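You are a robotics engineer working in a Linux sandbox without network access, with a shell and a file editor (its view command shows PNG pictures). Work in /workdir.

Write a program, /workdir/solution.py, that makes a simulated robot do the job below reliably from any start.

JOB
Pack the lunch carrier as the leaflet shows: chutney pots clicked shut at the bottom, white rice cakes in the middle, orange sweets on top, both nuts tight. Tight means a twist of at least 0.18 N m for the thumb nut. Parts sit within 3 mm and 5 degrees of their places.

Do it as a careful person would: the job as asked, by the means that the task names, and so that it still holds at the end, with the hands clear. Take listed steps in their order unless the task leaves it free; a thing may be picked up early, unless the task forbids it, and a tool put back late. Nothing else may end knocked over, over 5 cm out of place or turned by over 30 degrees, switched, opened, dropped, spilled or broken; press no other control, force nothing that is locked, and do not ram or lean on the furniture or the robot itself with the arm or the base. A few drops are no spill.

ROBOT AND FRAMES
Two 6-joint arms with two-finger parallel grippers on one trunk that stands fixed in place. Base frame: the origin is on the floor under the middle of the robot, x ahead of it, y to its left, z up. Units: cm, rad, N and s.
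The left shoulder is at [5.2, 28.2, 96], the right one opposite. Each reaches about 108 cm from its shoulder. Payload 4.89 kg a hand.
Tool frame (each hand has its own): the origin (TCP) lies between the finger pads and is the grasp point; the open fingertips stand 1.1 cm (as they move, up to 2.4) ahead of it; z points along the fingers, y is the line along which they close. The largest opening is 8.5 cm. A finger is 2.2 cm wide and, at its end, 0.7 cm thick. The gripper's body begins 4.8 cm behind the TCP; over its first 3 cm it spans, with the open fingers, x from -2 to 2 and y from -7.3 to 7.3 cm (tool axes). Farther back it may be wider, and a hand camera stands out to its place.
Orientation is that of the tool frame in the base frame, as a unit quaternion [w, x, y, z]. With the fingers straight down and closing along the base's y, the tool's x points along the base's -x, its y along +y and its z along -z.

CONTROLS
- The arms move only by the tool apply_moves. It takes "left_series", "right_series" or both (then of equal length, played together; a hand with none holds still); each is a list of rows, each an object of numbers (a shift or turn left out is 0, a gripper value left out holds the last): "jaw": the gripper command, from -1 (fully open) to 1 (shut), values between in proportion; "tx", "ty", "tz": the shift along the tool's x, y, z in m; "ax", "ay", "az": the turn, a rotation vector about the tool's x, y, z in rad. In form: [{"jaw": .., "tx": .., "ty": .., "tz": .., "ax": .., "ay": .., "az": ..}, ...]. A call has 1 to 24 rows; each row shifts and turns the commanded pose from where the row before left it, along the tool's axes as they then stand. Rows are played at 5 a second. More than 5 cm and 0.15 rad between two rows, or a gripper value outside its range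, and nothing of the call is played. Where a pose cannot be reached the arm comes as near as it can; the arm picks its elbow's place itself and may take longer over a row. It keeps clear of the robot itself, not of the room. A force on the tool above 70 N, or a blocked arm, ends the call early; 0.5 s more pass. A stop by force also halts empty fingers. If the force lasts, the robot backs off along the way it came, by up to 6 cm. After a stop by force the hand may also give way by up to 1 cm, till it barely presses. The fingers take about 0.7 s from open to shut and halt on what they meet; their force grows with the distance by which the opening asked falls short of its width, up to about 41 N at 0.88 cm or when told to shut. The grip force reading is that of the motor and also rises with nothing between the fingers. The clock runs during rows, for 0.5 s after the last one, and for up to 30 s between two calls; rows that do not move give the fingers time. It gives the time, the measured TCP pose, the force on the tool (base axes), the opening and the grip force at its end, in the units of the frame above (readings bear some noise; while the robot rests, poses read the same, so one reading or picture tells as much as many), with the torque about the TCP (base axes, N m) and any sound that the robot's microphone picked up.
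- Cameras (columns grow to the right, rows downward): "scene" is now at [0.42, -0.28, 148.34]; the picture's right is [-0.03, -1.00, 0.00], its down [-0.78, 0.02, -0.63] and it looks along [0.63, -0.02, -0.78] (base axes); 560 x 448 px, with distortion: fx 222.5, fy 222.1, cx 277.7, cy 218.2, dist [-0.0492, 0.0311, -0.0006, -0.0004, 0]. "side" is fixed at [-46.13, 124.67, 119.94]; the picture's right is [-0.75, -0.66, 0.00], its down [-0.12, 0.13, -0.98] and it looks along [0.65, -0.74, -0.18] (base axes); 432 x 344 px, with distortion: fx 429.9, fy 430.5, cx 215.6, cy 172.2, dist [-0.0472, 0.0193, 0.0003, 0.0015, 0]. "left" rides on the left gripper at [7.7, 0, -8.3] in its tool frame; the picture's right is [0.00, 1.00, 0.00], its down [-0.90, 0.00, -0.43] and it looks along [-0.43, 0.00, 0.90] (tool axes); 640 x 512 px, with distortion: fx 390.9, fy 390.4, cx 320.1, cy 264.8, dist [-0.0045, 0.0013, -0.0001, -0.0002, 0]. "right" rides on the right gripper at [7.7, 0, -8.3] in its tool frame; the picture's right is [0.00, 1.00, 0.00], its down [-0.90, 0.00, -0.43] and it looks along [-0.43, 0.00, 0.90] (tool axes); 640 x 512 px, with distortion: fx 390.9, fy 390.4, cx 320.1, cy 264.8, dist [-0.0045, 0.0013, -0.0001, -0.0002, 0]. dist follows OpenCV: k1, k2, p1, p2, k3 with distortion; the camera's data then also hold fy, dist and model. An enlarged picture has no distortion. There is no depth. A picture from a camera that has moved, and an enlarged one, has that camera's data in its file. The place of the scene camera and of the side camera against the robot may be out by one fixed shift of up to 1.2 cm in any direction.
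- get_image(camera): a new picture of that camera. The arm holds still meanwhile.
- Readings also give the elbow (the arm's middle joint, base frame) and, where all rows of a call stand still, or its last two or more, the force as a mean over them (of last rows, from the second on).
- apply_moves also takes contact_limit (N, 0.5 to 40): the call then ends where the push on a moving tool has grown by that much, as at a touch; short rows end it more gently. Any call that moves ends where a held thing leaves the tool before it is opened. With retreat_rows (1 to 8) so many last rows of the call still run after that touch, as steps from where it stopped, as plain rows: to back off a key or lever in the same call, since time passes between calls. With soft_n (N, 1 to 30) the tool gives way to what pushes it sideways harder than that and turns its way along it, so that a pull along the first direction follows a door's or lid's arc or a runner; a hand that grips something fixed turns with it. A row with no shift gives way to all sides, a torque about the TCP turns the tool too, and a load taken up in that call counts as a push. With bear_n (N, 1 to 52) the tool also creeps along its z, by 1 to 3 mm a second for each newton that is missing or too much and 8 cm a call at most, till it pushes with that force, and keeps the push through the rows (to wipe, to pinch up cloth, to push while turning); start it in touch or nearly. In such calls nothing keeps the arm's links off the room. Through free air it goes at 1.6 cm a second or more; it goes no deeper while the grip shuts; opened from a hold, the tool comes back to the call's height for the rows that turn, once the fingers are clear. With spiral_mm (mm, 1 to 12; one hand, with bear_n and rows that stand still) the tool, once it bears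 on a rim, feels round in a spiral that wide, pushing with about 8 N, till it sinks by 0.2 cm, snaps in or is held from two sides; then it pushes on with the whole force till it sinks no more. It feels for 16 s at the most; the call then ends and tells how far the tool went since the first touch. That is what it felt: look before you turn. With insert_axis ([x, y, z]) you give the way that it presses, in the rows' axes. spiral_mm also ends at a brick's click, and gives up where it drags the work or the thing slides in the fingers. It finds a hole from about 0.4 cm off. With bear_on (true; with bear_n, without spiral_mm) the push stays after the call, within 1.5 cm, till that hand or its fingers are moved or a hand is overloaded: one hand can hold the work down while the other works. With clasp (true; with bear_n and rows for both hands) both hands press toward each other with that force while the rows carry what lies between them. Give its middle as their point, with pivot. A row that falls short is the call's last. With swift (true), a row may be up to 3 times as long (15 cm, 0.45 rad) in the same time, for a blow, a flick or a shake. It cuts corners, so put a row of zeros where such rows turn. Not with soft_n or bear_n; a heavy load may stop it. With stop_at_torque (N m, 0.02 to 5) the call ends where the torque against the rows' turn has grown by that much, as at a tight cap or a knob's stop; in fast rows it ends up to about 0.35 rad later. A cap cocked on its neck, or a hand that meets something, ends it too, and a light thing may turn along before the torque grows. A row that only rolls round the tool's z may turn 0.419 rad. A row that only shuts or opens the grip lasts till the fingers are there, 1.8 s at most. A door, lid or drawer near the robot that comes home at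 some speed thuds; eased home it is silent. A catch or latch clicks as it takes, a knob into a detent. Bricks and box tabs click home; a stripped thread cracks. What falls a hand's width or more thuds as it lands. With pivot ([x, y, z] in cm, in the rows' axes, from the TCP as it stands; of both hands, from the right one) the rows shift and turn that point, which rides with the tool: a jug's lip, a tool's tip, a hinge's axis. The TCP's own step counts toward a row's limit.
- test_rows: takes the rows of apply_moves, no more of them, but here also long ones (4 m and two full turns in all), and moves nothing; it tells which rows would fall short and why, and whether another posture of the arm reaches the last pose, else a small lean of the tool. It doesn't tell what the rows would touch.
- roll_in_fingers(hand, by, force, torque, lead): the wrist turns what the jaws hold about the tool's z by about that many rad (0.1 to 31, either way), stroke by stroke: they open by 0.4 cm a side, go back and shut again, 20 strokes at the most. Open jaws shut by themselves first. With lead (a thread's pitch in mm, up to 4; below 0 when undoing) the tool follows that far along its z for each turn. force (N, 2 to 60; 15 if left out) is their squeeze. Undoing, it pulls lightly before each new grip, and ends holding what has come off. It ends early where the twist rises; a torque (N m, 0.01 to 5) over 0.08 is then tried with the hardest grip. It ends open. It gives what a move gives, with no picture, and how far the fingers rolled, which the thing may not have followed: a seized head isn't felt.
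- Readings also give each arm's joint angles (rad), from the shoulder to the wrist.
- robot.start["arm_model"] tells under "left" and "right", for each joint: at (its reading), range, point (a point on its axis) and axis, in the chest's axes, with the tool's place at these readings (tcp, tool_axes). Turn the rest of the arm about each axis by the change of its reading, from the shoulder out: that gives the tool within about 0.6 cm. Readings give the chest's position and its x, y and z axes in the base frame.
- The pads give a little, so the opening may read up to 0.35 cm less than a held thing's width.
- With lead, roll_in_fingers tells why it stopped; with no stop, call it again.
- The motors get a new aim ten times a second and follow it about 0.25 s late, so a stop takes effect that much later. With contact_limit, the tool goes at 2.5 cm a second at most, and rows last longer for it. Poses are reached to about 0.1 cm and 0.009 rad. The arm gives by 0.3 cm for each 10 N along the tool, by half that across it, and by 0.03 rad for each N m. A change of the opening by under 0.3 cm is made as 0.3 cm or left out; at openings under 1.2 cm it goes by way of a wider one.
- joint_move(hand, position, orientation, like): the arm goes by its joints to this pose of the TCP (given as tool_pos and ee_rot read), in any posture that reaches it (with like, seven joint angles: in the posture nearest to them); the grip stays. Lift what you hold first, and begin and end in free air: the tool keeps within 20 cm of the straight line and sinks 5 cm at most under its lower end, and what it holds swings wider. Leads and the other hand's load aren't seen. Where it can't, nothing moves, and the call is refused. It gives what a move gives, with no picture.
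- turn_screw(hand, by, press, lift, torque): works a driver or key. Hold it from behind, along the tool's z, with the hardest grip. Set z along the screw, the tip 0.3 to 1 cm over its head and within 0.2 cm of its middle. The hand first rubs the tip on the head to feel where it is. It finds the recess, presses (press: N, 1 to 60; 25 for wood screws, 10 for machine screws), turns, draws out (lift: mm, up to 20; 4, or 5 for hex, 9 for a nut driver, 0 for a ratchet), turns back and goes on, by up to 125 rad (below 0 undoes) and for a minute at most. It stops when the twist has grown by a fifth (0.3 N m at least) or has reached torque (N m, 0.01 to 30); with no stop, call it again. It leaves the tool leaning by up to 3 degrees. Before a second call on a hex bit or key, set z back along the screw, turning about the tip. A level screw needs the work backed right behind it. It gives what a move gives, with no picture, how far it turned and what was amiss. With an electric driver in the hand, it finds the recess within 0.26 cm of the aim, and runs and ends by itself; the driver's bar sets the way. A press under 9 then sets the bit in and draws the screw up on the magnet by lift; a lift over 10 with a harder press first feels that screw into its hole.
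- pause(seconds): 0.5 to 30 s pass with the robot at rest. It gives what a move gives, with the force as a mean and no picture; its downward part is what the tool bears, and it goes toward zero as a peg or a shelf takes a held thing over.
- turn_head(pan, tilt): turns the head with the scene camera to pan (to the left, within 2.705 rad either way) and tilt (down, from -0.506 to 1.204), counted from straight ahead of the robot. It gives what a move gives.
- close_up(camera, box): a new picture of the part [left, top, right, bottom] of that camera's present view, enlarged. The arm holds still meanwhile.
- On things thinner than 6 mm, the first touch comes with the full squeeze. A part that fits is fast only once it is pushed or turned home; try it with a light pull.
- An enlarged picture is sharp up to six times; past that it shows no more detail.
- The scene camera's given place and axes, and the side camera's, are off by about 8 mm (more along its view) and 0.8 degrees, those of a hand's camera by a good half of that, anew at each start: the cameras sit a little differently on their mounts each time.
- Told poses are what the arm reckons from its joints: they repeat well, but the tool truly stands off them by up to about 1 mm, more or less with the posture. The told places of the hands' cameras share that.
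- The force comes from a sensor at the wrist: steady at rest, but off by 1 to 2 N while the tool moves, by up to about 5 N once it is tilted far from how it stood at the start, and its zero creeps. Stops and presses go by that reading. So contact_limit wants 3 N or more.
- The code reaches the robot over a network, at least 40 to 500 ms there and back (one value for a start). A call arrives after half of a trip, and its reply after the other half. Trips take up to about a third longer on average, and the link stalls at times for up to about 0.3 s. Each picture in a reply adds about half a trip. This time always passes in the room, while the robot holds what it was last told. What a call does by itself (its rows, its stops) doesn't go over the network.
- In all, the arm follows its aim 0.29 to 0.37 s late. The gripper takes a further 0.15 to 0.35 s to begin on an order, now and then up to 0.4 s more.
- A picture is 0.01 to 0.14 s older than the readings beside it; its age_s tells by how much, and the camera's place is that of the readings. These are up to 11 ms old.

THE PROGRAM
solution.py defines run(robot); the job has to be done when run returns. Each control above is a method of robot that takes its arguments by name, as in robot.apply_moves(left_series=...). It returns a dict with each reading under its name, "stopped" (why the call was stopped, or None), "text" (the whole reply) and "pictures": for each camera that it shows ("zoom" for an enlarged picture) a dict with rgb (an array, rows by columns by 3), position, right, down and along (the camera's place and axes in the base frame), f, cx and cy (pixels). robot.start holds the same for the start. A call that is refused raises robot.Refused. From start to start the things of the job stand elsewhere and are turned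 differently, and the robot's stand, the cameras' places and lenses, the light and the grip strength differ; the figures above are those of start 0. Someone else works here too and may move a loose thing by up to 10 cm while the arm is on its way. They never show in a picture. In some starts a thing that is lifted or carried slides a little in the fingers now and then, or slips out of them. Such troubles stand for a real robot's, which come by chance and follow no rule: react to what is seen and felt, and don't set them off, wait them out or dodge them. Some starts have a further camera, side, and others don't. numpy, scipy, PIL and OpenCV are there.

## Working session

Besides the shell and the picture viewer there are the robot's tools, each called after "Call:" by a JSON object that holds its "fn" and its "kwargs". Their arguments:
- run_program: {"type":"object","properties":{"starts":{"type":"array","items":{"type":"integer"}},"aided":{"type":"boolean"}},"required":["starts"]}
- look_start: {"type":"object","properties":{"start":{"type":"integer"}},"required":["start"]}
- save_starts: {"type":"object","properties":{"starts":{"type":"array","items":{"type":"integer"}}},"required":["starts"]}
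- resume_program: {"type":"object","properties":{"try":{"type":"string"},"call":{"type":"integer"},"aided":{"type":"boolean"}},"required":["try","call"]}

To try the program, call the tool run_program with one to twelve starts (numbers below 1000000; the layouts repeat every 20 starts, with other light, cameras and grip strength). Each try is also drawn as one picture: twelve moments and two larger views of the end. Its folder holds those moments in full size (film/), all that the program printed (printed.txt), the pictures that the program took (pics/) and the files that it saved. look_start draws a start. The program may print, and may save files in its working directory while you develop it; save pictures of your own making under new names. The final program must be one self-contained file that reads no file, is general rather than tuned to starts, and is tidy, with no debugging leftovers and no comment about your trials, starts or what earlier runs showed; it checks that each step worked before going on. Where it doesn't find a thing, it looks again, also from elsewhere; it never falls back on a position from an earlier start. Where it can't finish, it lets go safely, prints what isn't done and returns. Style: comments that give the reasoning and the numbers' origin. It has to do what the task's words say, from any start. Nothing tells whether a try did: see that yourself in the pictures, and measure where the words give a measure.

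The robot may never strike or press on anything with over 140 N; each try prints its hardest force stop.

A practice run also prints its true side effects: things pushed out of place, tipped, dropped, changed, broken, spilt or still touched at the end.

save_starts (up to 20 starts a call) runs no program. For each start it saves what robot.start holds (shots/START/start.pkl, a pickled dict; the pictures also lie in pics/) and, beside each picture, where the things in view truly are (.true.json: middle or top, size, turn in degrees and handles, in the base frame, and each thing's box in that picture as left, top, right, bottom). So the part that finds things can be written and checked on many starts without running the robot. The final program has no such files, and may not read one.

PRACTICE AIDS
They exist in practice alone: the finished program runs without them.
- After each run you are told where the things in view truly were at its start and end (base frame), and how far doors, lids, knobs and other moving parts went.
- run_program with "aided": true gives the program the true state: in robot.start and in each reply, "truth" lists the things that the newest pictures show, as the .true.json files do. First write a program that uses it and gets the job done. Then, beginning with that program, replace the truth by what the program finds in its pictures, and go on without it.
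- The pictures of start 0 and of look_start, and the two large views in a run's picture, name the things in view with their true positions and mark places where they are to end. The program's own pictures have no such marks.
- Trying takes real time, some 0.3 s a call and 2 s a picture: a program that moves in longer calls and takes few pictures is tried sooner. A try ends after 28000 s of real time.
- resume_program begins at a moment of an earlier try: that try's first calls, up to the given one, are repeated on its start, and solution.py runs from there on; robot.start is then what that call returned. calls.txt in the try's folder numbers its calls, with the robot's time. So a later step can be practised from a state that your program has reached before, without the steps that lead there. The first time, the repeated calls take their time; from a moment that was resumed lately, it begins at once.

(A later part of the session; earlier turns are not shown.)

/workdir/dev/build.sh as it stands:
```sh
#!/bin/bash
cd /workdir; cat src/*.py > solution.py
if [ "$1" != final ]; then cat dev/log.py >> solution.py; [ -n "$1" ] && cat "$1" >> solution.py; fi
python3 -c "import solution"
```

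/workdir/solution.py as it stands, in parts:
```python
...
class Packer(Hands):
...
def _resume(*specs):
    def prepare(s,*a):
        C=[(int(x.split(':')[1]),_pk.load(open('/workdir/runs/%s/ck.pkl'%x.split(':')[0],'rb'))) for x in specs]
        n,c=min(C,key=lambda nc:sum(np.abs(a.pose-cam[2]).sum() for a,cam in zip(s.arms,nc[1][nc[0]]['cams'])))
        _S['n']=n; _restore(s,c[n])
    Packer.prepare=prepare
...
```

```bash
cd /workdir && cat src/g_pack.py
```

```text
# ---------------------------------------------------------------- handling things

LEANS = np.radians((0, 10, -10, 20, -20, 30, -30, 40, -40, 50, -50))
# How far a part may slide and turn in the fingers, along and about its own axes.
IN_HAND = {TIN: (0.2, 0.1, 0.3, 0.02, 0.04, 0.02), LID: (0.2, 0.2, 0.3, 0.03, 0.03, 0.03),
           HANDLE: (0.25, 0.08, 0.3, 0.02, 0.04, 0.01)}


class Hands(Bench):

    def reach(self, arm, part, grip, grasp):
        """Brings the open fingers round the part, after a last look from just above it."""
        fallen = isinstance(grip, Pinch)
        distance = 5.0 if fallen else max(part.kind.height + 2, 5.5) - grip.tip
        back = withdrawn(part.T @ grasp, distance, grip.head_on) @ inv(part.T @ grasp)
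        arm.jaws(grip.wide)
        self.go(arm, back @ part.T @ grasp)
        supposed = part.T
        seen = self.see(part, arm.look(0.5), (0.1, 0.1, 0.1, 0, 0, 0) if fallen else flat(part.kind))
        if not (seen or fallen) or apart(part.T, supposed) > 0.6:
            raise Trouble(f"the {part.kind.name} is not where it was")
        arm.settle(back @ part.T @ grasp)
        goal = inv(back) @ arm.aim
        if arm.move(goal, step=0.22 if fallen else 0.5, feel=5) and np.linalg.norm((arm.aim - goal)[:3, 3]) > 0.4:
            raise Trouble(f"the fingers met something on the way to the {part.kind.name}")

    def pick(self, arm, part, grip, grasp):
        self.reach(arm, part, grip, grasp)
        for asked in grip.asked - 0.05 * np.arange(5):
            # Food is gripped no harder than needed. The jaws make no small steps, so they start afresh.
            arm.jaws(max(asked, 0), gently=part.kind is CAKE)
            if arm.read("gripper_force") > 1.0:
                break
            arm.jaws(grip.loose)
        arm.grip = grip
        if not arm.holding:
            arm.jaws(grip.loose)
            raise Trouble(f"the fingers missed the {part.kind.name}")
        arm.held, arm.held_at, arm.taken_from = part, inv(arm.pose) @ part.T, part.T
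        self.check_hold(arm, play=0.5)      # the closing fingers push the part to their middle
        arm.move(pose(self.way_out(part)) @ arm.aim, step=0.7)

    def way_out(self, part):
        """The first move with a part: up, unless it lies beside the carrier and under its eyelets,
        by which it would lift the tins."""
        frame = self.placed[0].T
        overhang = min((self.placed[self.tier].T - frame)[2, 3] + 3, 12)
        for x in RODS if self.tier and np.linalg.norm((part.middle - frame[:3, 3])[:2]) > 6.2 else ():
            rod = carry(frame, stroke((x, 0, 0), (x, 0, overhang), count=40))
            if 0 < part.distance(rod).min() < 1.15:
                return (*2.5 * unit((part.middle - rod[0])[:2]), 0.7)
        return 0, 0, 2

    def check_hold(self, arm, play=0.15):
        """Measures how the part sits in the fingers now. So close up, half the pixels are plenty,
        and faint edges in the hand's shadow stand out better. One picture tells little about
        depth, so a slide is believed only where it fits clearly better than a firm hold."""
        part = arm.held
        if not arm.holding:
            raise Trouble(f"the {part.kind.name} has slipped out")
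        if isinstance(arm.grip, Pinch):
            return
        views, others = [arm.look(0.5)], [other for other in self.parts if other is not part]
        firm, slid = (Part(part.kind, part.T, part.kind.held) for _ in range(2))
        slide = IN_HAND.get(part.kind, (0.06, 0.04, 0.3, 0, 0, 0))
        agreed, fit = max((locate(firm, views, play * flat(part.kind), others), firm),
                          (locate(slid, views, slide, others) - 0.07, slid), key=first)
        if agreed > SEEN:
            part.T, arm.held_at = fit.T, inv(arm.pose) @ fit.T

    def lower(self, arm, goal, height):
        """Sets the held part down by feel. The arm stops late, so the last stretch is slow. An early
        touch within 0.9 cm may come from a slide in the fingers; the next look decides."""
        part = arm.held
        arm.settle(raised(goal @ inv(arm.held_at), height), arm.held_at[:3, 3])
        if not arm.sink(height - 0.4, feel=4):
            arm.sink(0.55, feel=3, step=0.08)
        if part.T[2, 3] - goal[2, 3] > 0.9:
            raise Trouble(f"the {part.kind.name} does not go down")

    def let_go(self, arm, rise):
        self.parts.remove(arm.held)
        self.last_seen, arm.held = arm.held.middle, None
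        arm.jaws(arm.grip.loose)
        arm.move(withdrawn(arm.aim, rise), step=1.5)

    def set_down(self, arm, goal):
        part = arm.held
        self.go(arm, raised(goal @ inv(arm.held_at), 5.5))
        self.check_hold(arm)
        self.lower(arm, goal, 5.5)
        self.let_go(arm, 6)
        self.parts.append(Part(part.kind, goal))

    def free_spots(self, part):
        """Poses on the near side of the table with the most room all round."""
        grid = plan_grid(self.table.T[:2, 3], self.table.kind.radius, self.table.T[2, 3], 3.0).reshape(-1, 3)
        grid = grid[(grid[:, 0] < self.table.T[0, 3] - 5) & (self.table.distance(grid) < 0.01)]
        spots = np.array([level(p, yaw) for p in grid for yaw in np.arange(0, part.kind.period + 0.01, np.pi / 8)])
        points = part.kind.bulk[::3] @ spots[:, :3, :3].transpose(0, 2, 1) + spots[:, None, :3, 3]
        room = [-2 * self.table.beside(points)]
        room += [other.beside(points) - 5 * (other.kind in (FRAME, LEAFLET)) for other in self.parts if other is not part]
        room = np.min(room, axis=(0, 2))
        return [spots[k] for k in np.argsort(-room)[:4] if room[k] > 2]

    def set_aside(self, part, limit):
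        """Takes a part to a free spot, if that is less awkward than limit; tells whether it did."""
        goals = [T for spot in self.free_spots(part) for T in alike(part.kind, spot)]
        cost, arm, start, grasp, goal = plan_transfer(self.arms, part, goals, self.obstacles, LEANS)
        if cost < limit:
            part.T = start
            self.pick(arm, part, GRIPS[part.kind], grasp)
            self.set_down(arm, goal)
        return cost < limit

    def rescue(self, part):
        """Sets a fallen part upright on a free spot. Where a finger has no room beside it, the hand is
        aimed up to a centimetre off, so that this finger edges the part away from what it lies against."""
        lies, spots = part.T, self.free_spots(part)
        for aside in np.linspace(0, 1, 20):
            part.T = pose((*aside * unit(RANDOM.normal(size=2)), 0)) @ lies
            cost, arm, grip, grasp, goal = plan_rescue(self.arms, part, spots, self.obstacles)
            if np.isfinite(cost):
                break
        else:
            part.T = lies
            raise Trouble(f"no way to take hold of the {part.kind.name}")
        self.pick(arm, part, grip, grasp)
        self.set_down(arm, goal)

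    def clear_ground(self):
        """Moves what the growing carrier would fence in, such as the handle that lies between it
        and the leaflet. Spots are scarce until the first tin is on, so what can wait for that does."""
        full = Part(Kind("carrier", [block(ROD_TOP - 1 if self.tier else TIN.height + 0.6, 6.2)]), self.placed[0].T)
        for part in self.loose:
            if apart(part.T, full.T) < 18:
                goals = alike(part.kind, raised(full.T, ROD_TOP + 3))
                later = plan_transfer(self.arms, part, goals, self.obstacles + [full], LEANS)[0]
                if later > 1.5:
                    self.set_aside(part, later - 1)

    def empty_hand(self, arm):
        """Puts back what the hand holds, or else sets it down on what is under it, and backs off."""
        if arm.held and arm.holding:
            try:
                return self.set_down(arm, arm.taken_from)
            except Trouble:
                if arm.held and arm.holding:
                    arm.sink(arm.held.middle[2] - self.table.T[2, 3], feel=4, step=0.3)
        rise = 5 if arm.posture(raised(arm.aim, 5)[None], np.zeros((0, 4)))[0] > 1 else 0
        if arm.held:
            self.let_go(arm, rise)
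        else:
            arm.jaws(min(arm.width + 0.6, OPEN))
            arm.move(withdrawn(arm.aim, rise), step=1.5)


# ---------------------------------------------------------------- the job

FEELING_ROUND = [pose(), *all_round(0, y=0.15)[::6]]
# A nut takes just under six turns down to the handle. The nuts lie outside the tins' rim, so one alone would
# tip the lid, and the other would shake the food in grinding it flat: both are first run just short of home.
STROKES, STROKE = 18, 2.07
# N m. The first must be reached and is over the 0.18 asked for by twice the reading's noise; the second
# is the aim, as far as the fingers do not slip.
SNUG, FIRM = 0.23, 0.32
HOLD_DOWN = 25      # N, some three times the carrier's weight


class Packer(Hands):

    def __init__(self, robot):
        super().__init__(robot)
        self.attempts = dict.fromkeys(STEPS, 0)
        self.fastened = set()   # steps whose pot lid has clicked or whose nut is run down
        self.to_tighten = [15, 14]
        self.gap = 0.0          # by how much too high a nut has met the handle

    def seat(self, step):
        """Where the part of this step is to go. What it sits on may itself be a millimetre out; making up
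        for half of that leaves it near its place on both counts. A shut lid takes its pot along."""
        kind, base, offset = STEPS[step]
        under = self.placed[base].T
        share = 1 if kind is CAP and step in self.fastened else 0.5
        return (pose(share * (self.seat(base) - under)[:3, 3]) @ under if base else under) @ level(offset)

    def accept(self, step, part):
        """Counts the part as placed if it sits well within the 3 mm allowed: half of that at first, a little
        more with each new attempt. The rods see to it for what is threaded on them. A fastened part sits
        lower than it was set down."""
        kind, base, _ = STEPS[step]
        off = inv(self.seat(step)) @ part.T
        allowed = np.clip(0.11 + 0.04 * self.attempts[step], 0.15, 0.25) if base else 0.7
        # An eyelet that lies beside its rod is out by at least 1.3 cm.
        unthreaded = kind.period and np.hypot(*off[:2, 3]) + ROD_X * abs(wrap(heading(off), kind.period)) > 0.9
        if part.kind is kind and np.hypot(*off[:2, 3]) < allowed and -0.9 < off[2, 3] < 0.25 and not unthreaded:
            self.placed[step] = part
        return step in self.placed

    def confirm(self, step, view):
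        """Looks for the part of this step at its place, unless all of its kind are known to be elsewhere."""
        kind = STEPS[step][0]
        part = self.placed.pop(step, Part(kind, self.seat(step)))
        self.parts = [other for other in self.parts if other.kind is not kind or np.linalg.norm(other.middle - part.middle) > 0.7]
        if kind in self.missing and self.see(part, view, flat(kind)):
            self.parts.append(part)
            self.accept(step, part)
        return step in self.placed

    def inspect(self):
        """Looks down on the carrier, and notes which parts of the open tier are in their places;
        tells whether the carrier is there."""
        frame, view = self.placed[0], None
        for arm in sorted(self.arms, key=lambda arm: arm.parked):
            yaw = heading(arm.aim @ FINGERS_DOWN)
            yaw += wrap(heading(frame.T) + np.pi / 2 - yaw, np.pi)      # a rod on either side of the fingers
            view = view or self.view(arm, carry(frame.T, (0, 0, ROD_TOP)), 21, yaw, -0.44)
        if not view:
            raise Trouble("no hand gets over the carrier")
        contents = list(itertools.takewhile(lambda step: not STEPS[step][0].period, range(self.tier + 1, len(STEPS) + 1)))
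        filled = self.next_step and self.next_step not in contents
        # The lid has much the outline of the open tin: what tells is that it hides the contents.
        covered = filled and not any(self.see(self.placed[step], view, flat(STEPS[step][0]) / 6) for step in contents[-2:])
        seen = covered and self.confirm(self.next_step, view)
        if not seen and (seen := self.follow_carrier(view, FLAT / 2)):
            astray = self.covers or filled and STEPS[self.next_step][0] in self.missing      # and may lie on top
            for step in reversed(contents):
                hidden = step in self.placed and (astray or STEPS[step][0] is POT and any(
                    apart(cap.T, self.placed[step].T) < 2 for cap in self.all(CAP)))
                if STEPS[step][1] in self.placed and not hidden:
                    self.confirm(step, view)
        return self.find_rods(view) or seen

    def survey(self, yaw):
        """Looks at everything afresh, and closely at what has come to lie somewhere new."""
        before = self.loose
        views = [view for arm in self.arms for view in self.overview(arm, yaw)]
        self.take_stock(views)
        for part in self.loose:
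            if not any(old.kind is part.kind and apart(old.T, part.T) < 0.5 for old in before):
                self.examine(part)
        seen = self.inspect()
        for kind in self.missing:
            if kind in GRIPS:
                self.seek(kind, views)
        if not seen and not any(apart(part.T, self.placed[0].T) < ROD_X for part in self.loose):
            raise Trouble("the carrier is not in sight")

    def fetch(self, kind, seat):
        """Picks up a loose part of this kind in a grasp that suits the seat: one that lies in or on
        something if there is one, else the handiest. Where that is hard, the part is set down on
        a free spot first, and taken anew."""
        for last_chance in (False, True):
            parts = [part for part in self.loose if part.kind is kind]
            if not parts:
                raise Trouble(f"no {kind.name} in sight")
            parts = [part for part in parts if part.T[2, 3] > self.stand(kind, part.T)[2, 3] + 0.25] or parts
            plans = [(*plan_transfer(self.arms, part, alike(kind, seat), self.obstacles, LEANS[:5]), part) for part in parts]
            cost, arm, start, grasp, goal, part = min(plans, key=first)
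            if cost < 4 or last_chance or apart(part.T, seat) < 1 or not self.set_aside(part, cost - 1):
                break
        if np.isinf(cost):
            self.rescue(part)
            raise Trouble(f"the {kind.name} had to be freed first")
        part.T = start
        self.pick(arm, part, GRIPS[kind], grasp)
        return arm, goal

    def put(self, step):
        """Takes the part over its place, aims by a picture that shows both, and sets it down."""
        kind, base, _ = STEPS[step]
        if kind is NUT:
            self.fastened.discard(step)
        arm, goal = self.fetch(kind, self.seat(step))
        turn = inv(self.seat(step)) @ goal
        if base == 0:   # high enough to show the rods' tips, then just over them
            rods = self.placed[0].T[2, 3] + ROD_TOP - goal[2, 3]
            high, low = rods + (3.5 if kind is NUT else 2.5), rods + 0.7 - (3.4 if kind is TIN else 0)
        else:
            high, low = self.placed[self.tier].T[2, 3] + TIN.height + 2 - goal[2, 3], (1.6 if kind is CAP else 1.0)
        aside = pose((-3 if kind is LID else 0, 0, 0))      # right over the carrier, the lid would hide it
        self.go(arm, raised(goal @ inv(arm.held_at), high) @ aside)
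        self.check_hold(arm)
        view = arm.look()
        if not self.follow_carrier(view, (0.12, 0.12, 0, 0, 0, 0.003)):
            raise Trouble("the carrier is not where it was")
        if kind is NUT:
            self.find_rods(view)
        elif base != self.tier:
            self.see(self.placed[base], view, (0.05, 0.05, 0, 0, 0, 0))
        arm.settle(raised(self.seat(step) @ turn @ inv(arm.held_at), high), arm.held_at[:3, 3])
        if arm.sink(high - low, feel=4):
            raise Trouble(f"the {kind.name} met something over its place")
        self.check_hold(arm)
        for shift in FEELING_ROUND:
            self.lower(arm, self.seat(step) @ turn @ shift, low)
            if kind is not NUT or arm.held.T[2, 3] - goal[2, 3] < 0.22:     # on the rod's tip, a nut is 0.4 too high
                break
        else:
            raise Trouble("the thumb nut does not go onto its rod")
        self.let_go(arm, 7)
        self.attempts[step] += 1
        self.inspect()
        if step not in self.placed and not any(apart(part.T, goal) < 1 for part in self.loose):
            raise Trouble(f"the {kind.name} is not in its place")

    def press_shut(self, cap):
        """Presses on the middle of the lid with the shut fingers, no harder than it takes. Under load
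        the tool drifts a millimetre away from the shoulder and drags the pot along, so the push slants against that."""
        arm = self.busy
        arm.jaws(0)
        on_top = hand_pose(carry(cap.T, (0, 0, CAP.height + fingertip(0))), heading(arm.aim @ FINGERS_DOWN))
        self.go(arm, raised(on_top, 3))
        arm.settle(raised(on_top, 0.5))
        push = np.r_[0.15 * unit((arm.base - cap.middle)[:2]), -1]
        for force in (25, 40):
            arm.move(pose(2.7 * push) @ arm.aim, feel=force, step=0.12)
            arm.move(raised(on_top, 0.5), step=0.5)
            if "snap" in arm.heard:
                return
        raise Trouble("the pot lid did not click")

    def hold_down(self, arm, tool):
        """Presses the carrier onto the table. Left alone it rocks at each new grip on a nut, which makes
        the food creep out of its places, and it turns along with a nut that comes tight."""
        arm.jaws(0)
        self.go(arm, raised(tool, 3))
        arm.settle(raised(tool, 0.5))
        wanted, along = arm.force + (0, 0, HOLD_DOWN), tool[:3, 2]
        if not arm.sink(1.1, feel=3, step=0.08):
            raise Trouble("the handle is not where it was")
        for _ in range(3):      # the arm gives by 0.015 cm per N across the tool, and by twice that along it
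            missing = wanted - arm.force
            arm.move(pose(-0.015 * (missing + along * (along @ missing))) @ arm.aim, step=0.2)
        if wanted[2] - arm.force[2] > HOLD_DOWN / 2:
            raise Trouble("the fingers have slid off the handle")
        arm.pressing = True

    def grip_nut(self, arm, width):
        arm.jaws(width)
        if not arm.holding:
            raise Trouble("the fingers missed the thumb nut")

    def run_down(self, arm, step):
        """Screws the nut down with a light grip. After each stroke the hand follows it down, and gives
        way to the rod's sideways push, which brings it onto the rod's axis."""
        nut, descent = self.placed[step], PITCH * STROKE / (2 * np.pi)
        for done in range(round((self.seat(step) - nut.T)[2, 3] / descent), STROKES):
            push = -arm.force
            self.grip_nut(arm, arm.grip.width - 0.2)
            push += arm.force
            home = arm.twist(STROKE, 0.3, stop_at_torque=SNUG / 2)
            push += arm.force
            arm.jaws(arm.grip.loose)
            if home:
                self.gap = max(self.gap, descent * (STROKES - done))
                return
            shift = pose((*0.006 * (push - arm.force)[:2], -descent))
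            arm.twist(-STROKE)
            arm.move(shift @ arm.aim)
            nut.T = shift @ nut.T

    def tighten(self, arm):
        """Turns the nut on in small steps and reads the twist at rest, since it peaks in motion. Weak
        fingers slip from rib to rib of the knurl (eight steps), so they give up one rib after it is snug."""
        twists = []
        for _ in range(4):
            free = arm.read("moment")[2]
            self.grip_nut(arm, 0)
            for _ in range(20):
                arm.twist(STROKE / 20, 0.04)
                twists.append(arm.read("moment")[2] - free)
                if twists[-1] > FIRM or max(twists[:-9], default=0) > SNUG:
                    return arm.jaws(arm.grip.loose)
            arm.jaws(arm.grip.loose)
            arm.twist(-STROKE)
        raise Trouble("the thumb nut does not come tight")

    @contextlib.contextmanager
    def both_hands(self, nut, point):
        """Gives an arm whose open fingers stand round the nut, while the other presses down on point."""
        plans = []
        for arm in self.arms:
            cost, _, start, grasp, _ = plan_transfer([arm], nut, alike(NUT, nut.T), self.obstacles, [0])
            if np.isfinite(cost):
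                extra, hold = plan_hold(self.other(arm), point, arm, start @ grasp, self.obstacles)
                plans.append((cost + extra, arm, start, grasp, hold))
        if np.isinf(min(map(first, plans), default=np.inf)):
            raise Trouble("the hands do not both get at the carrier")
        _, arm, nut.T, grasp, hold = min(plans, key=first)
        helper, arm.grip = self.other(arm), GRIPS[NUT]
        self.hold_down(helper, hold)
        try:
            self.reach(arm, nut, arm.grip, grasp)
            arm.jaws(arm.grip.loose)
            arm.twist(-STROKE / 2)
            yield arm
            arm.move(raised(arm.aim, 5), step=1.5)
            self.park(arm)
        finally:
            helper.pressing = False
            helper.move(raised(hold, 0.5), step=0.2)

    def advance(self):
        """Does the next thing that the job needs."""
        fallen = [part for part in self.loose if tilt(part.T) > 0.02]
        unfastened = [step for step, part in self.placed.items() if part.kind in (CAP, NUT) and step not in self.fastened]
        if fallen:
            self.rescue(max(fallen, key=lambda part: part.middle[2]))
            if not self.examine(self.parts[-1]):
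                raise Trouble("what was set down has rolled away")
            self.inspect()
        elif any(apart(part.T, self.placed[0].T) > 1 and self.set_aside(part, np.inf) for part in self.covers):
            self.inspect()      # its fall may have shaken the food
        elif unfastened:
            part = self.placed[unfastened[0]]
            if part.kind is CAP:
                self.press_shut(part)
            else:
                bar = carry(self.placed[self.tier].T, (0, 0, 5.1))
                with self.both_hands(part, bar + (bar - part.middle) * (0.2, 0.2, 0)) as arm:
                    self.run_down(arm, unfastened[0])
            self.fastened.add(unfastened[0])
            if not self.inspect():
                raise Trouble("the carrier is not where it was")
        elif self.next_step:
            if any(self.accept(self.next_step, part) for part in self.loose):   # it has fallen into place
                return
            for arm in self.arms:
                arm.heard = ""
            if STEPS[self.next_step][0] is TIN:
                self.clear_ground()
            self.put(self.next_step)
        else:
            # A finger on the handle falsifies the feel of a nut that bears on it, so it goes on the other nut.
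            nut = self.placed[self.to_tighten[0]]
            other = max(self.all(NUT), key=lambda part: apart(part.T, nut.T))
            with self.both_hands(nut, carry(other.T, (0, 0, NUT.height))) as arm:
                self.tighten(arm)
            del self.to_tighten[0]

    def undone(self):
        return ([f"placing a {kind.name} (step {step})" for step, (kind, _, _) in STEPS.items() if step not in self.placed]
                + [f"fastening a {kind.name} (step {step})" for step, (kind, _, _) in STEPS.items()
                   if kind in (CAP, NUT) and step not in self.fastened]
                + [f"tightening a thumb nut (step {step})" for step in self.to_tighten])

    def pack(self):
        """After any trouble the hand is emptied and the table looked over, each time from other sides."""
        disturbed, fewest, tries = False, len(self.undone()), 0
        while self.undone() and tries < 20:
            try:
                if disturbed and self.busy:
                    self.empty_hand(self.busy)
                if disturbed or not self.placed:
                    (self.survey if self.placed else self.prepare)(0.8 * wrap(tries, 3))
                disturbed = False
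                self.advance()
            except (Trouble, self.robot.Refused) as trouble:
                print(f"Trouble: {trouble}.")
                disturbed = True
            left = len(self.undone())
            fewest, tries = min(fewest, left), 0 if left < fewest else tries + 1

    def stand_back(self):
        for arm in (self.busy, self.other(self.busy)) if self.busy else ():
            try:
                if arm.held:
                    self.empty_hand(arm)
                self.park(arm)
            except (Trouble, self.robot.Refused) as trouble:
                print(f"The {arm.side} hand could not be drawn back: {trouble}.")


def run(robot):
    packer = Packer(robot)
    packer.pack()
    packer.stand_back()
    undone = packer.undone() + ["seating the tins, as a nut came tight too early"] * (packer.gap > 0.3)
    print(f"Not done: {', '.join(undone)}." if undone else "The carrier is packed.")
```

```bash
cd /workdir && cat > tmp/r.py <<'E'
_resume('066_start121:85')
_un=Packer.undone
Packer.undone=lambda s: [] if 1 in s.placed else _un(s)
E
dev/build.sh tmp/r.py && tail -4 solution.py; head -40 runs/066_start121/log.txt | cut -c1-200 | tail -5; grep -n "PRINT\|TROUBLE" runs/066_start121/log.txt | head -5
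```

```text
        _pk.dump(_S['fits'],open('fits.pkl','wb')); _log('real %.0f s'%(_time.time()-t))
_resume('066_start121:85')
_un=Packer.undone
Packer.undone=lambda s: [] if 1 in s.placed else _un(s)
  77  187.2   placed 0
  77  187.2   search tin[74.5 -1.7 80.8]t89 near [71.9  -3.56 93.83] views 8 score 0.34 q 0.66 err [0.02 0.03 0.01] tilt 90 yaw -10.1 18s
  77  187.2 EXAMINE tin
  85  221.8   search tin[74.5 -1.7 80.9]t89 near [73.02 -3.37 80.81] views 4 score 0.45 q 0.72 err [0.01 0.03 0.08] tilt 90 yaw -11.4 9s
  85  221.8   examined True tin[74.5 -1.7 80.9]t89
25:  54  127.2 !! TROUBLE in put the tin has slipped out
26:  54  127.2 !! PRINT Trouble: the tin has slipped out.
43:  85  221.8 !! TROUBLE in rescue no way to take hold of the tin
44:  85  221.8 !! PRINT Trouble: no way to take hold of the tin.
60: 115  324.8 !! TROUBLE in rescue no way to take hold of the tin
```

Call:
{"fn": "resume_program", "kwargs": {"try": "066_start121", "call": 85, "aided": true}}

```text
start 121: the program ran to its end; ended at 2578 s after 578 calls; force stops 0; side effects: none; picture: runs/067_start121/film.png
truly, at the start (base frame, cm): carrier frame middle [71.9, -3.5, 81.5], turned -41.0 degrees; lunch tin middle [60.6, -15.0, 76.2], turned -41.0 degrees; lunch tin middle [44.8, 0.5, 76.2], turned -52.0 degrees; lunch tin middle [58.7, 11.0, 76.2], turned -52.0 degrees; carrier lid middle [95.3, -20.3, 75.2], turned -39.0 degrees; carrier handle middle [79.2, 3.6, 76.6], turned -52.0 degrees; chutney pot middle [71.4, -25.2, 75.7], turned 106.0 degrees; rice cake middle [75.9, -33.6, 75.6], turned 130.0 degrees; sweet ball middle [84.0, -37.0, 76.0], turned -160.0 degrees; chutney pot middle [79.0, -21.3, 75.7], turned -166.0 degrees; rice cake middle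 [82.0, -28.5, 75.6], turned 130.0 degrees; sweet ball middle [93.6, -37.7, 75.6], turned 79.0 degrees; pot lid middle [82.1, -13.1, 74.6], turned 151.0 degrees; thumb nut middle [67.7, 20.3, 74.9], turned -21.0 degrees; pot lid middle [89.3, -7.4, 74.6], turned 137.0 degrees; thumb nut middle [70.3, 14.1, 74.9], turned 79.0 degrees
truly, at the end (base frame, cm): carrier frame middle [71.9, -3.5, 81.5], turned -41.0 degrees; lunch tin middle [73.0, -3.4, 80.8], turned -41.0 degrees; lunch tin middle [44.8, 0.5, 76.2], turned -52.0 degrees; lunch tin middle [58.7, 11.0, 76.2], turned -52.0 degrees; carrier lid middle [95.3, -20.3, 75.2], turned -39.0 degrees; carrier handle middle [79.2, 3.6, 76.6], turned -52.0 degrees; chutney pot middle [71.4, -25.2, 75.7], turned 106.0 degrees; rice cake middle [75.9, -33.6, 75.6], turned 130.0 degrees; sweet ball middle [84.0, -37.0, 76.0], turned -160.0 degrees; chutney pot middle [79.0, -21.3, 75.7], turned -166.0 degrees; rice cake middle [82.0, -28.5, 75.6], turned 130.0 degrees; sweet ball middle [93.6, -37.7, 75.6], turned 79.0 degrees; pot lid middle [82.1, -13.1, 74.6], turned 151.0 degrees; thumb nut middle [67.7, 20.3, 74.9], turned -21.0 degrees; pot lid middle [89.3, -7.4, 74.6], turned 137.0 degrees; thumb nut middle [70.3, 14.1, 74.9], turned 79.0 degrees
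85 Trouble: no way to take hold of the tin.
116 Trouble: no way to take hold of the tin.
146 Trouble: no way to take hold of the tin.
176 Trouble: no way to take hold of the tin.
207 Trouble: no way to take hold of the tin.
237 Trouble: no way to take hold of the tin.
267 Trouble: no way to take hold of the tin.
298 Trouble: no way to take hold of the tin.
328 Trouble: no way to take hold of the tin.
358 Trouble: no way to take hold of the tin.
389 Trouble: no way to take hold of the tin.
419 Trouble: no way to take hold of the tin.
449 Trouble: no way to take hold of the tin.
480 Trouble: no way to take hold of the tin.
510 Trouble: no way to take hold of the tin.
540 Trouble: no way to take hold of the tin.
571 Trouble: no way to take hold of the tin.
601 Trouble: no way to take hold of the tin.
631 Trouble: no way to take hold of the tin.
662 Trouble: no way to take hold of the tin.
663 Not done: placing a tin (step 1), placing a chutney pot (step 2), plac
```

```bash
cd /workdir; head -30 runs/067_start121/log.txt | cut -c1-200; cat dev/t_resc.py; cat src/e_plan.py
```

```text
  85    0.0 RESCUE tin
  85    0.0   rescue plan tin[74.5 -1.7 80.9]t89 cost inf 2.1s
  85    0.0   rescue plan tin[74.4 -1.7 80.9]t89 cost inf 2.1s
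  85    0.0   rescue plan tin[74.5 -1.8 80.9]t89 cost inf 2.2s
  85    0.0   rescue plan tin[74.3 -1.6 80.9]t89 cost inf 2.1s
  85    0.0   rescue plan tin[74.6 -1.9 80.9]t89 cost inf 2.2s
  85    0.0   rescue plan tin[74.4 -2.  80.9]t89 cost inf 2.1s
  85    0.0   rescue plan tin[74.5 -1.4 80.9]t89 cost inf 2.1s
  85    0.0   rescue plan tin[74.5 -1.4 80.9]t89 cost inf 2.2s
  85    0.0   rescue plan tin[74.4 -1.3 80.9]t89 cost inf 2.2s
  85    0.0   rescue plan tin[74.  -1.9 80.9]t89 cost inf 2.2s
  85    0.0   rescue plan tin[74.8 -2.1 80.9]t89 cost inf 2.1s
  85    0.0   rescue plan tin[74.  -1.4 80.9]t89 cost inf 2.1s
  85    0.0   rescue plan tin[75.1 -1.9 80.9]t89 cost inf 2.1s
  85    0.0   rescue plan tin[74.5 -1.  80.9]t89 cost inf 2.1s
  85    0.0   rescue plan tin[73.8 -1.5 80.9]t89 cost inf 2.2s
  85    0.0   rescue plan tin[74.  -1.1 80.9]t89 cost inf 2.2s
  85    0.0   rescue plan tin[73.6 -1.6 80.9]t89 cost inf 2.3s
  85    0.0   rescue plan tin[73.7 -2.3 80.9]t89 cost inf 2.2s
  85    0.0   rescue plan tin[74.4 -2.7 80.9]t89 cost inf 2.1s
  85    0.0   rescue plan tin[74.5 -2.7 80.9]t89 cost inf 2.2s
  85    0.0 !! TROUBLE in rescue no way to take hold of the tin
  85    0.0 !! PRINT Trouble: no way to take hold of the tin.
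  85    0.0 EMPTY_HAND
  86  252.8      apply r  [78.04, -12.04, 99.17] F [-0.4, 0.3, -1.2] Mz 0.01 w 8.53 g 0.1  
  87  254.5 SURVEY
 106  291.8 TAKE_STOCK
 106  291.8   found 17 frame[71.9 -3.5 74. ] leaflet[86.6  3.7 74. ] tray[ 79.  -31.1  74. ] tin[58.7 11.  74. ] tin[44.9  0.5 74. ] carrier lid[ 95.3 -20.3  74. ] handle[79.3  3.7 74. ] pot lid[89.4 
 108  314.8   fit confirm tin q 0.12 moved [-0.18  0.03 -0.03] [ 0.   0.  -1.5] err [-1.16  0.07 -4.04] tilt 90 yaw -1.3
 108  314.8   fit follow_carrier frame q 0.56 moved [-0.02 -0.01  0.  ] [0.  0.  0.1] err [ 0.03  0.03 -0.01] tilt 0 yaw 0.2
import sys; sys.path.insert(0,'dev'); sys.path.insert(0,'tmp')
from t7 import *
import collections
rng=np.random.default_rng(1); R=collections.defaultdict(list)
for run in ['064_start%d'%(104+int(a)%12) for a in sys.argv[1:7]]:
    C=pickle.load(open(f'runs/{run}/ck.pkl','rb'))
    for step in map(int,os.environ.get('STEPS','1 3 5 6 8 11 12 13 14').split()):
        n=next(n for n,c in sorted(C.items()) if step-1 in c['placed'] and len(c['parts'])==18); b=bench(run,n); kind=STEPS[step][0]
        old=[p for p in b.loose if p.kind is kind][0]; b.parts.remove(old); F=b.placed[0].T
        for how,t in (('side',np.pi/2),('down',np.pi)):
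            for where in ('table','carrier'):
                if kind is LID or how=='down' or (where=='table' and kind is not TIN): continue
                got=0
                for _ in range(4000):
                    T=level((0,0,0),rng.uniform(0,7))@pose(turn=(t,0,0))@level((0,0,0),0 if kind is HANDLE else rng.uniform(-.8,.8))
                    m=carry(T,(0,0,kind.height/2))
                    if where=='table': u=rng.uniform(); xy=u*F[:2,3]+(1-u)*old.T[:2,3]+rng.normal(0,4,2); z=b.stand(kind,level((*xy,0)))[2,3]
                    else:
                        top=b.placed[min(b.tier,12)]; xy=F[:2,3]+rng.uniform(-4,4,2)*(.4 if kind.radius>4 else 1); z=top.T[2,3]+(.6 if not b.tier else 1 if top.kind is LID else 4.4 if kind.radius>4 else .4)
                    T=pose((*(xy-m[:2]),z-lowest_point(kind,T[2,:3])))@T; p=Part(kind,T,kind.fallen); L=kind.fallen; pts=carry(T,np.vstack(L.lines+L.under+L.bodies))
                    rods=carry(F,np.vstack([stroke((x,0,1),(x,0,15),count=60) for x in RODS]))
                    if min(o.distance(pts).min() for o in b.parts)<-.05 or p.distance(rods).min()<.3 or b.table.beside(p.middle)>-2: continue
                    b.parts.append(p); o=[]
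                    def pick(arm,part,grip,grasp):
                        hubs=b.table.T[:3,3]+[(-22,.2*arm.base[1],32),(-18,.65*arm.base[1],32)]; o.extend(['h'*grip.head_on+'s'*int(apart(part.T,T)>0),grasp,grip,hubs])
                        arm.aim=b.rest(arm); arm.held=None; plan_path(arm,withdrawn(part.T@grasp,5,grip.head_on),grip.wide,b.obstacles+[b.air(3.5)],hubs)
                    def sd(arm,goal):
                        arm.aim=raised(p.T@o[1],2); arm.held,arm.held_at=p,inv(o[1]); plan_path(arm,raised(goal@o[1],5.5),o[2].width,b.obstacles+[b.air(3.5)],o[3]); o[0]+='%d'%(np.degrees(tilt(goal))//10)
                    b.pick,b.set_down=pick,sd
                    try: Hands.rescue(b,p)
                    except Trouble as e: o=['X' if 'hold' in str(e) else 'PATH']
                    b.parts.pop(); R[step,kind.name,how,where].append(o[0]); got+=1
                    if got==2: break
for k,v in sorted(R.items()): print(*k,'%d/%d'%(v.count('X'),len(v)),*[x for x in v if x!='X'])


# ---------------------------------------------------------------- grasps and clear paths

class Grip:
    """Openings of the jaws: wide on the way down, asked to hold, the part's width (give or take spread),
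    and loose to let go inside the carrier. tip is the fingertips' height above the part's underside."""

    head_on = False

    def __init__(self, wide, asked, width, loose, tip, y=0.0, yaws=(0.0, np.pi), spread=0.25):
        self.wide, self.asked, self.width, self.spread, self.loose = wide, asked, width, spread, loose
        self.tip, self.y, self.yaws = tip, y, yaws

    def tool(self, yaw, lean):
        """The tool's pose in the part's frame. A leaning finger (2.2 wide) dips one corner, so
        it is raised by that much and grips nearer to that corner."""
        aside = np.clip(2 * lean, -0.6, 0.6)
        height = self.tip + (1.1 - abs(aside)) * np.sin(abs(lean))
        return hand_pose((0, self.y, height), yaw, lean) @ pose((-aside, 0, -fingertip(self.width)))


class Pinch(Grip):
    """A grip for a fallen part: across the y of any of the places, which are poses in the
    part's frame, with the hand coming from any side. tip is how far the fingers reach past the place.
    They come down from above, or head_on, along their own length."""

    def __init__(self, wide, asked, width, places, tip=0.4, head_on=False, **options):
        super().__init__(wide, asked, width, wide, tip, **options)
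        self.places, self.head_on = np.array(places), head_on

    def tools(self):
        turns = [pose(turn=(0, lean, 0)) @ pose((aside, 0, self.tip - fingertip(self.width)))
                 for lean in ROUND for aside in (-0.6, 0, 0.6)]
        return (self.places[:, None] @ np.array(turns)).reshape(-1, 4, 4)


def all_round(*heights, y=0.0):
    return [level((0, 0, z), yaw) @ pose((0, y, 0)) for z in heights for yaw in ROUND]


def either_way(*points, yaw=0.0):
    return [level(point, yaw + turn) for point in points for turn in (0, np.pi)]


def end_to_end(height, radius):
    return [T @ pose(turn=(roll, 0, 0)) for T in all_round(height, y=radius)[::6] for roll in (np.pi / 2, -np.pi / 2)]


ROUND = np.radians(np.arange(0, 360, 10))
GRIPS = {
    TIN: Grip(2.5, 0.0, 0.43, 1.6, 2.1, y=6.05),        # by the wall, half way between the eyelets
    LID: Grip(3.5, 0.0, 1.55, 3.0, 1.25, yaws=ROUND),   # by the knob
    HANDLE: Grip(3.0, 0.0, 1.3, 2.6, 3.3),              # by the bar
    POT: Grip(5.4, 3.7, 4.0, 4.7, 1.0, yaws=[0]),
    CAP: Grip(5.8, 4.3, 4.6, 5.3, 0.3, yaws=[0]),
    NUT: Grip(4.0, 2.0, 2.6, 3.4, 0.9, yaws=[0]),
    # Food dents from 7 N on: these openings press it with about 2 N.
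    CAKE: Grip(6.0, 4.3, 4.35, 5.4, 0.55, yaws=[0]),
    SWEET: Grip(5.2, 4.03, 4.15, 4.8, 0.7, yaws=[0]),
}
WALL = [T @ turn for T in all_round(2.7, y=6.05) for turn in either_way((0, 0, 0))]
PINCHES = {
    # A tin that stands like a wheel is reached into through its mouth.
    TIN: [Pinch(2.2, 0.0, 0.43, WALL), Pinch(2.4, 0.0, 0.43, WALL, head_on=True),
          Pinch(3.4, 0.0, 2.0, either_way(*[(x, 0, 3.6) for x in RODS]))],                  # by an eyelet
    LID: [Pinch(3.0, 0.0, 1.55, all_round(1.7, 2.0)), Pinch(3.4, 0.0, 2.0, either_way(*[(x, 0, 0.6) for x in RODS]))],
    # End to end, the fingers stop at 7.4 on the handle's posts, or at 8.2 on the ends of its bar.
    HANDLE: [*[Pinch(OPEN, 0.0, 7.8, either_way((0, 0, 3.0), yaw=np.pi / 2), tip, spread=0.6) for tip in (0.3, 0.8)],
             Pinch(2.6, 0.0, 1.3, [pose((0, 0, 4.45), (roll, 0, 0)) for roll in ROUND])],
    POT: [Pinch(4.8, 3.7, 4.0, all_round(0.9, 1.8))],
    # What has rolled against something is taken end to end, off its axis.
    CAP: [Pinch(5.4, 4.3, 4.6, all_round(0.45, 0.75)), Pinch(2.2, 0.0, 1.2, end_to_end(0.6, 1.3), head_on=True)],
    NUT: [Pinch(3.6, 2.0, 2.6, all_round(1.0, 1.4)), Pinch(2.7, 1.3, 1.9, end_to_end(0.95, 0.6))],
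    # So light a grip holds only where the food is widest.
    CAKE: [Pinch(5.5, 4.3, 4.35, all_round(1.35), tip) for tip in (0.5, 0.9)],
    SWEET: [Pinch(5.0, 4.03, 4.15, all_round(1.2), tip) for tip in (0.4, 0.7)],
}


def alike(kind, T):
    """The poses in which a part of this kind looks the same as at T."""
    return [T @ level((0, 0, 0), yaw) for yaw in (np.arange(0, 6, kind.period) if kind.period else ROUND)]


def withdrawn(tools, distance, head_on=False):
    """Tool poses moved straight back, or else as nearly upwards as can be without moving along the line of closing."""
    moved, closing = np.array(tools), tools[..., :3, 1]
    moved[..., :3, 3] += distance * (-tools[..., :3, 2] if head_on else unit((0, 0, 1) - closing * closing[..., 2:]))
    return moved


def gaps(middles, radii, obstacles, within=3.0):
    """For each obstacle and each set of spheres, the room between them, counted up to within."""
    room = np.full((len(obstacles), *middles.shape[:2]), within)
    for gap, obstacle in zip(room, obstacles):
        off = np.abs(middles - obstacle.T[:3, 3]) - radii[:, None] - within
        near = (np.maximum(off[..., 0], off[..., 1]) < obstacle.kind.radius) & (off[..., 2] < obstacle.kind.height)
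        gap[near] = obstacle.distance(middles[near]) - np.broadcast_to(radii, near.shape)[near]
    return np.minimum(room.min(2), within)


def awkwardness(arm, poses, width, obstacles, margin=0.1):
    """A cost for each tool pose that grows as things come close; infinite if it cannot be taken."""
    spare, roll, middles, radii = arm.posture(poses, hand_spheres(width))
    cost, within = np.full(len(poses), np.inf), spare > 1
    room = gaps(middles[within], radii, obstacles)
    cost[within] = np.where(room > margin, 0.5 / np.maximum(room, margin) - 0.5 / 3, np.inf).sum(0)
    return cost + 0.03 * roll ** 2 + 0.2 * np.maximum(5 - spare, 0)


def plan_transfer(arms, part, goals, obstacles, leans):
    """The least awkward way to take the part to one of the goals: (cost, arm, the part's pose,
    the tool's pose in the part's frame, goal). Nothing on the table overhangs, so a hand that
    has room at a grasp also has room straight above it."""
    grip, starts = GRIPS[part.kind], alike(part.kind, part.T)
    others = [other for other in obstacles if other is not part]
    best = (np.inf, None, None, None, None)
    for lean, arm in itertools.product(sorted(leans, key=abs), arms):
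        price = 4 * abs(lean)
        if price > best[0] or not goals:
            break
        grasps = np.array([grip.tool(yaw, lean) for yaw in grip.yaws])
        costs = []
        for places, width, rise in ((starts, grip.wide, 6), (goals, grip.loose, 17 if part.kind is TIN else 8)):
            poses = (np.array(places)[:, None] @ grasps).reshape(-1, 4, 4)
            cost = awkwardness(arm, poses, width, others)
            cost[arm.posture(raised(poses, rise), np.zeros((0, 4)))[0] < 1] = np.inf
            costs.append(cost.reshape(len(places), len(grasps)))
        total = price + costs[0].min(0) + costs[1].min(0)
        k = total.argmin()
        if total[k] < best[0]:
            best = (total[k], arm, starts[costs[0][:, k].argmin()], grasps[k], goals[costs[1][:, k].argmin()])
    return best


def plan_rescue(arms, part, spots, obstacles):
    """The way to lift a fallen part and set it on one of the spots as nearly upright as the hand
    can: (cost, arm, grip, the tool's pose in the part's frame, goal). The hand leans by up to
    65 degrees each way, so a part that is upside down is let go on its edge, to fall upright."""
    starts, steepest = [], np.radians(65)
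    whims = RANDOM.normal(0, 0.5, (2, 3))   # favour other sides each time, so that what fails is not repeated
    others = [other for other in obstacles if other is not part]
    for arm, grip in itertools.product(arms, PINCHES[part.kind]):
        grasps = grip.tools()
        tools = part.T @ grasps
        usable = (-tools[:, 2, 2] > np.cos(steepest)) & (grip.head_on | (np.abs(tools[:, 2, 1]) < 0.6))
        grasps, tools = grasps[usable], tools[usable]
        way = [withdrawn(tools, distance, grip.head_on) for distance in (0, 1.5, 3, 5)]
        cost = grip.head_on + sum(awkwardness(arm, poses, grip.wide, obstacles, 0.03) for poses in way) / 8
        cost[np.isinf(awkwardness(arm, tools, grip.width, others, 0.03))] = np.inf
        slant = np.arccos(np.clip(-grasps[:, 2, 2], -1, 1))     # of the hand, were the part upright
        cost += 2 * (2 + tools[:, 2, 2] - grip.tip) + tools[:, :3, 2] @ whims[0]
        cost += slant ** 2 + 20 * np.maximum(slant - steepest, 0)
        starts += [(cost[k], arm, grip, grasps[k], slant[k]) for k in np.argsort(cost)[:12] if np.isfinite(cost[k])]
    best = (np.inf, None, None, None, None)
    for (cost, arm, grip, grasp, slant), lean in itertools.product(starts, np.radians((65, 55, 40, 20, 0))):
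        left_over = max(slant - lean, 0)
        cost += 20 * (left_over - max(slant - steepest, 0))
        if cost < best[0] and spots:
            tipped = pose(turn=left_over * unit(np.cross(grasp[:3, 2], (0, 0, -1))))
            tipped = raised(tipped, -lowest_point(part.kind, tipped[2, :3]))
            goals = np.array([level(spot[:3, 3], yaw) @ tipped for spot in spots for yaw in ROUND[::2]])
            total = cost + awkwardness(arm, goals @ grasp, grip.wide, others) / 2
            total += awkwardness(arm, raised(goals @ grasp, 6), grip.wide, others) / 2
            total += np.linalg.norm(whims[1]) + (goals @ grasp)[:, :3, 2] @ whims[1]
            bulk = part.kind.bulk @ goals[:, :3, :3].transpose(0, 2, 1) + goals[:, None, :3, 3] + (0, 0, 0.8)
            total[gaps(bulk, np.zeros(bulk.shape[1]), others).min(0) < 0.5] = np.inf
            if total.min() < best[0]:
                best = (total.min(), arm, grip, grasp, goals[total.argmin()])
    return best


def plan_hold(helper, point, arm, tool, obstacles):
    """The pose at which the lower corner of the helper's shut fingertips rests on point, leaning away
    from the other arm's hand, which turns at tool: (cost, pose)."""
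    hand = hand_spheres(GRIPS[NUT].wide)
    swept = Kind("turning hand", [block(r - z, np.hypot(x, y) + r, bottom=-r - z) for x, y, z, r in hand])
    others = [other for other in obstacles if other.kind not in (HANDLE, NUT, FRAME)]
    others += [Part(swept, level(tool[:3, 3])), arm.bulk(tool, hand[:0])]
    x, y, _ = tool[:3, 3] - point
    poses = np.array([hand_pose(point, np.arctan2(y, x) + yaw, lean) @ pose((-1.1, 0, -fingertip(0)), (0, 0, roll))
                      for yaw in np.radians((-30, -15, 0, 15, 30)) for lean in np.radians((20, 35, 45, 55))
                      for roll in (0, np.pi)])
    cost = awkwardness(helper, poses, 0, others, margin=1.0) + awkwardness(helper, raised(poses, 3), 0, obstacles)
    return cost.min(), poses[cost.argmin()]


def plan_path(arm, goal, width, obstacles, hubs):
    """Waypoints for the shortest way up, across and down that keeps clear; where there is none,
    the hand goes by way of one of the hubs, places in free air where it can turn."""
    spheres = hand_spheres(width)
    if arm.held:
        spheres = np.vstack([spheres, np.insert(carry(arm.held_at, arm.held.kind.bulk), 3, 0.55, axis=1)])
    obstacles = [other for other in obstacles if other is not arm.held]

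    def clear(poses, margin):
        spare, _, middles, radii = arm.posture(np.array(poses), spheres)
        return (spare > min(margin, 0.4)) & (gaps(middles, radii, obstacles, abs(margin)).min(0) >= margin)

    # Where a stop has left the hand nearer to something than planned, it may leave as near.
    for margin, detour in itertools.product((1.5, 0.7, 0.25, -0.5), ((), *hubs[:, None])):
        ends = [[raised(T, up) for up in (0, 2, 4, 6, 9, 12, 16, 20, 25)] for T in (arm.aim, goal)]
        ends = [list(itertools.compress(poses, clear(poses, margin))) for poses in ends]
        for up, over in sorted(itertools.product(*ends), key=lambda pair: pair[0][2, 3] + pair[1][2, 3]):
            way = [up, *(pose(hub - T[:3, 3]) @ T for hub in detour for T in (up, over)), over]
            if clear([T for A, B in zip(way, way[1:]) for T in arm.line(A, B, max(margin, 0.7))], margin).all():
                return way + [goal]
    raise Trouble(f"no clear way for the {arm.side} arm")
```

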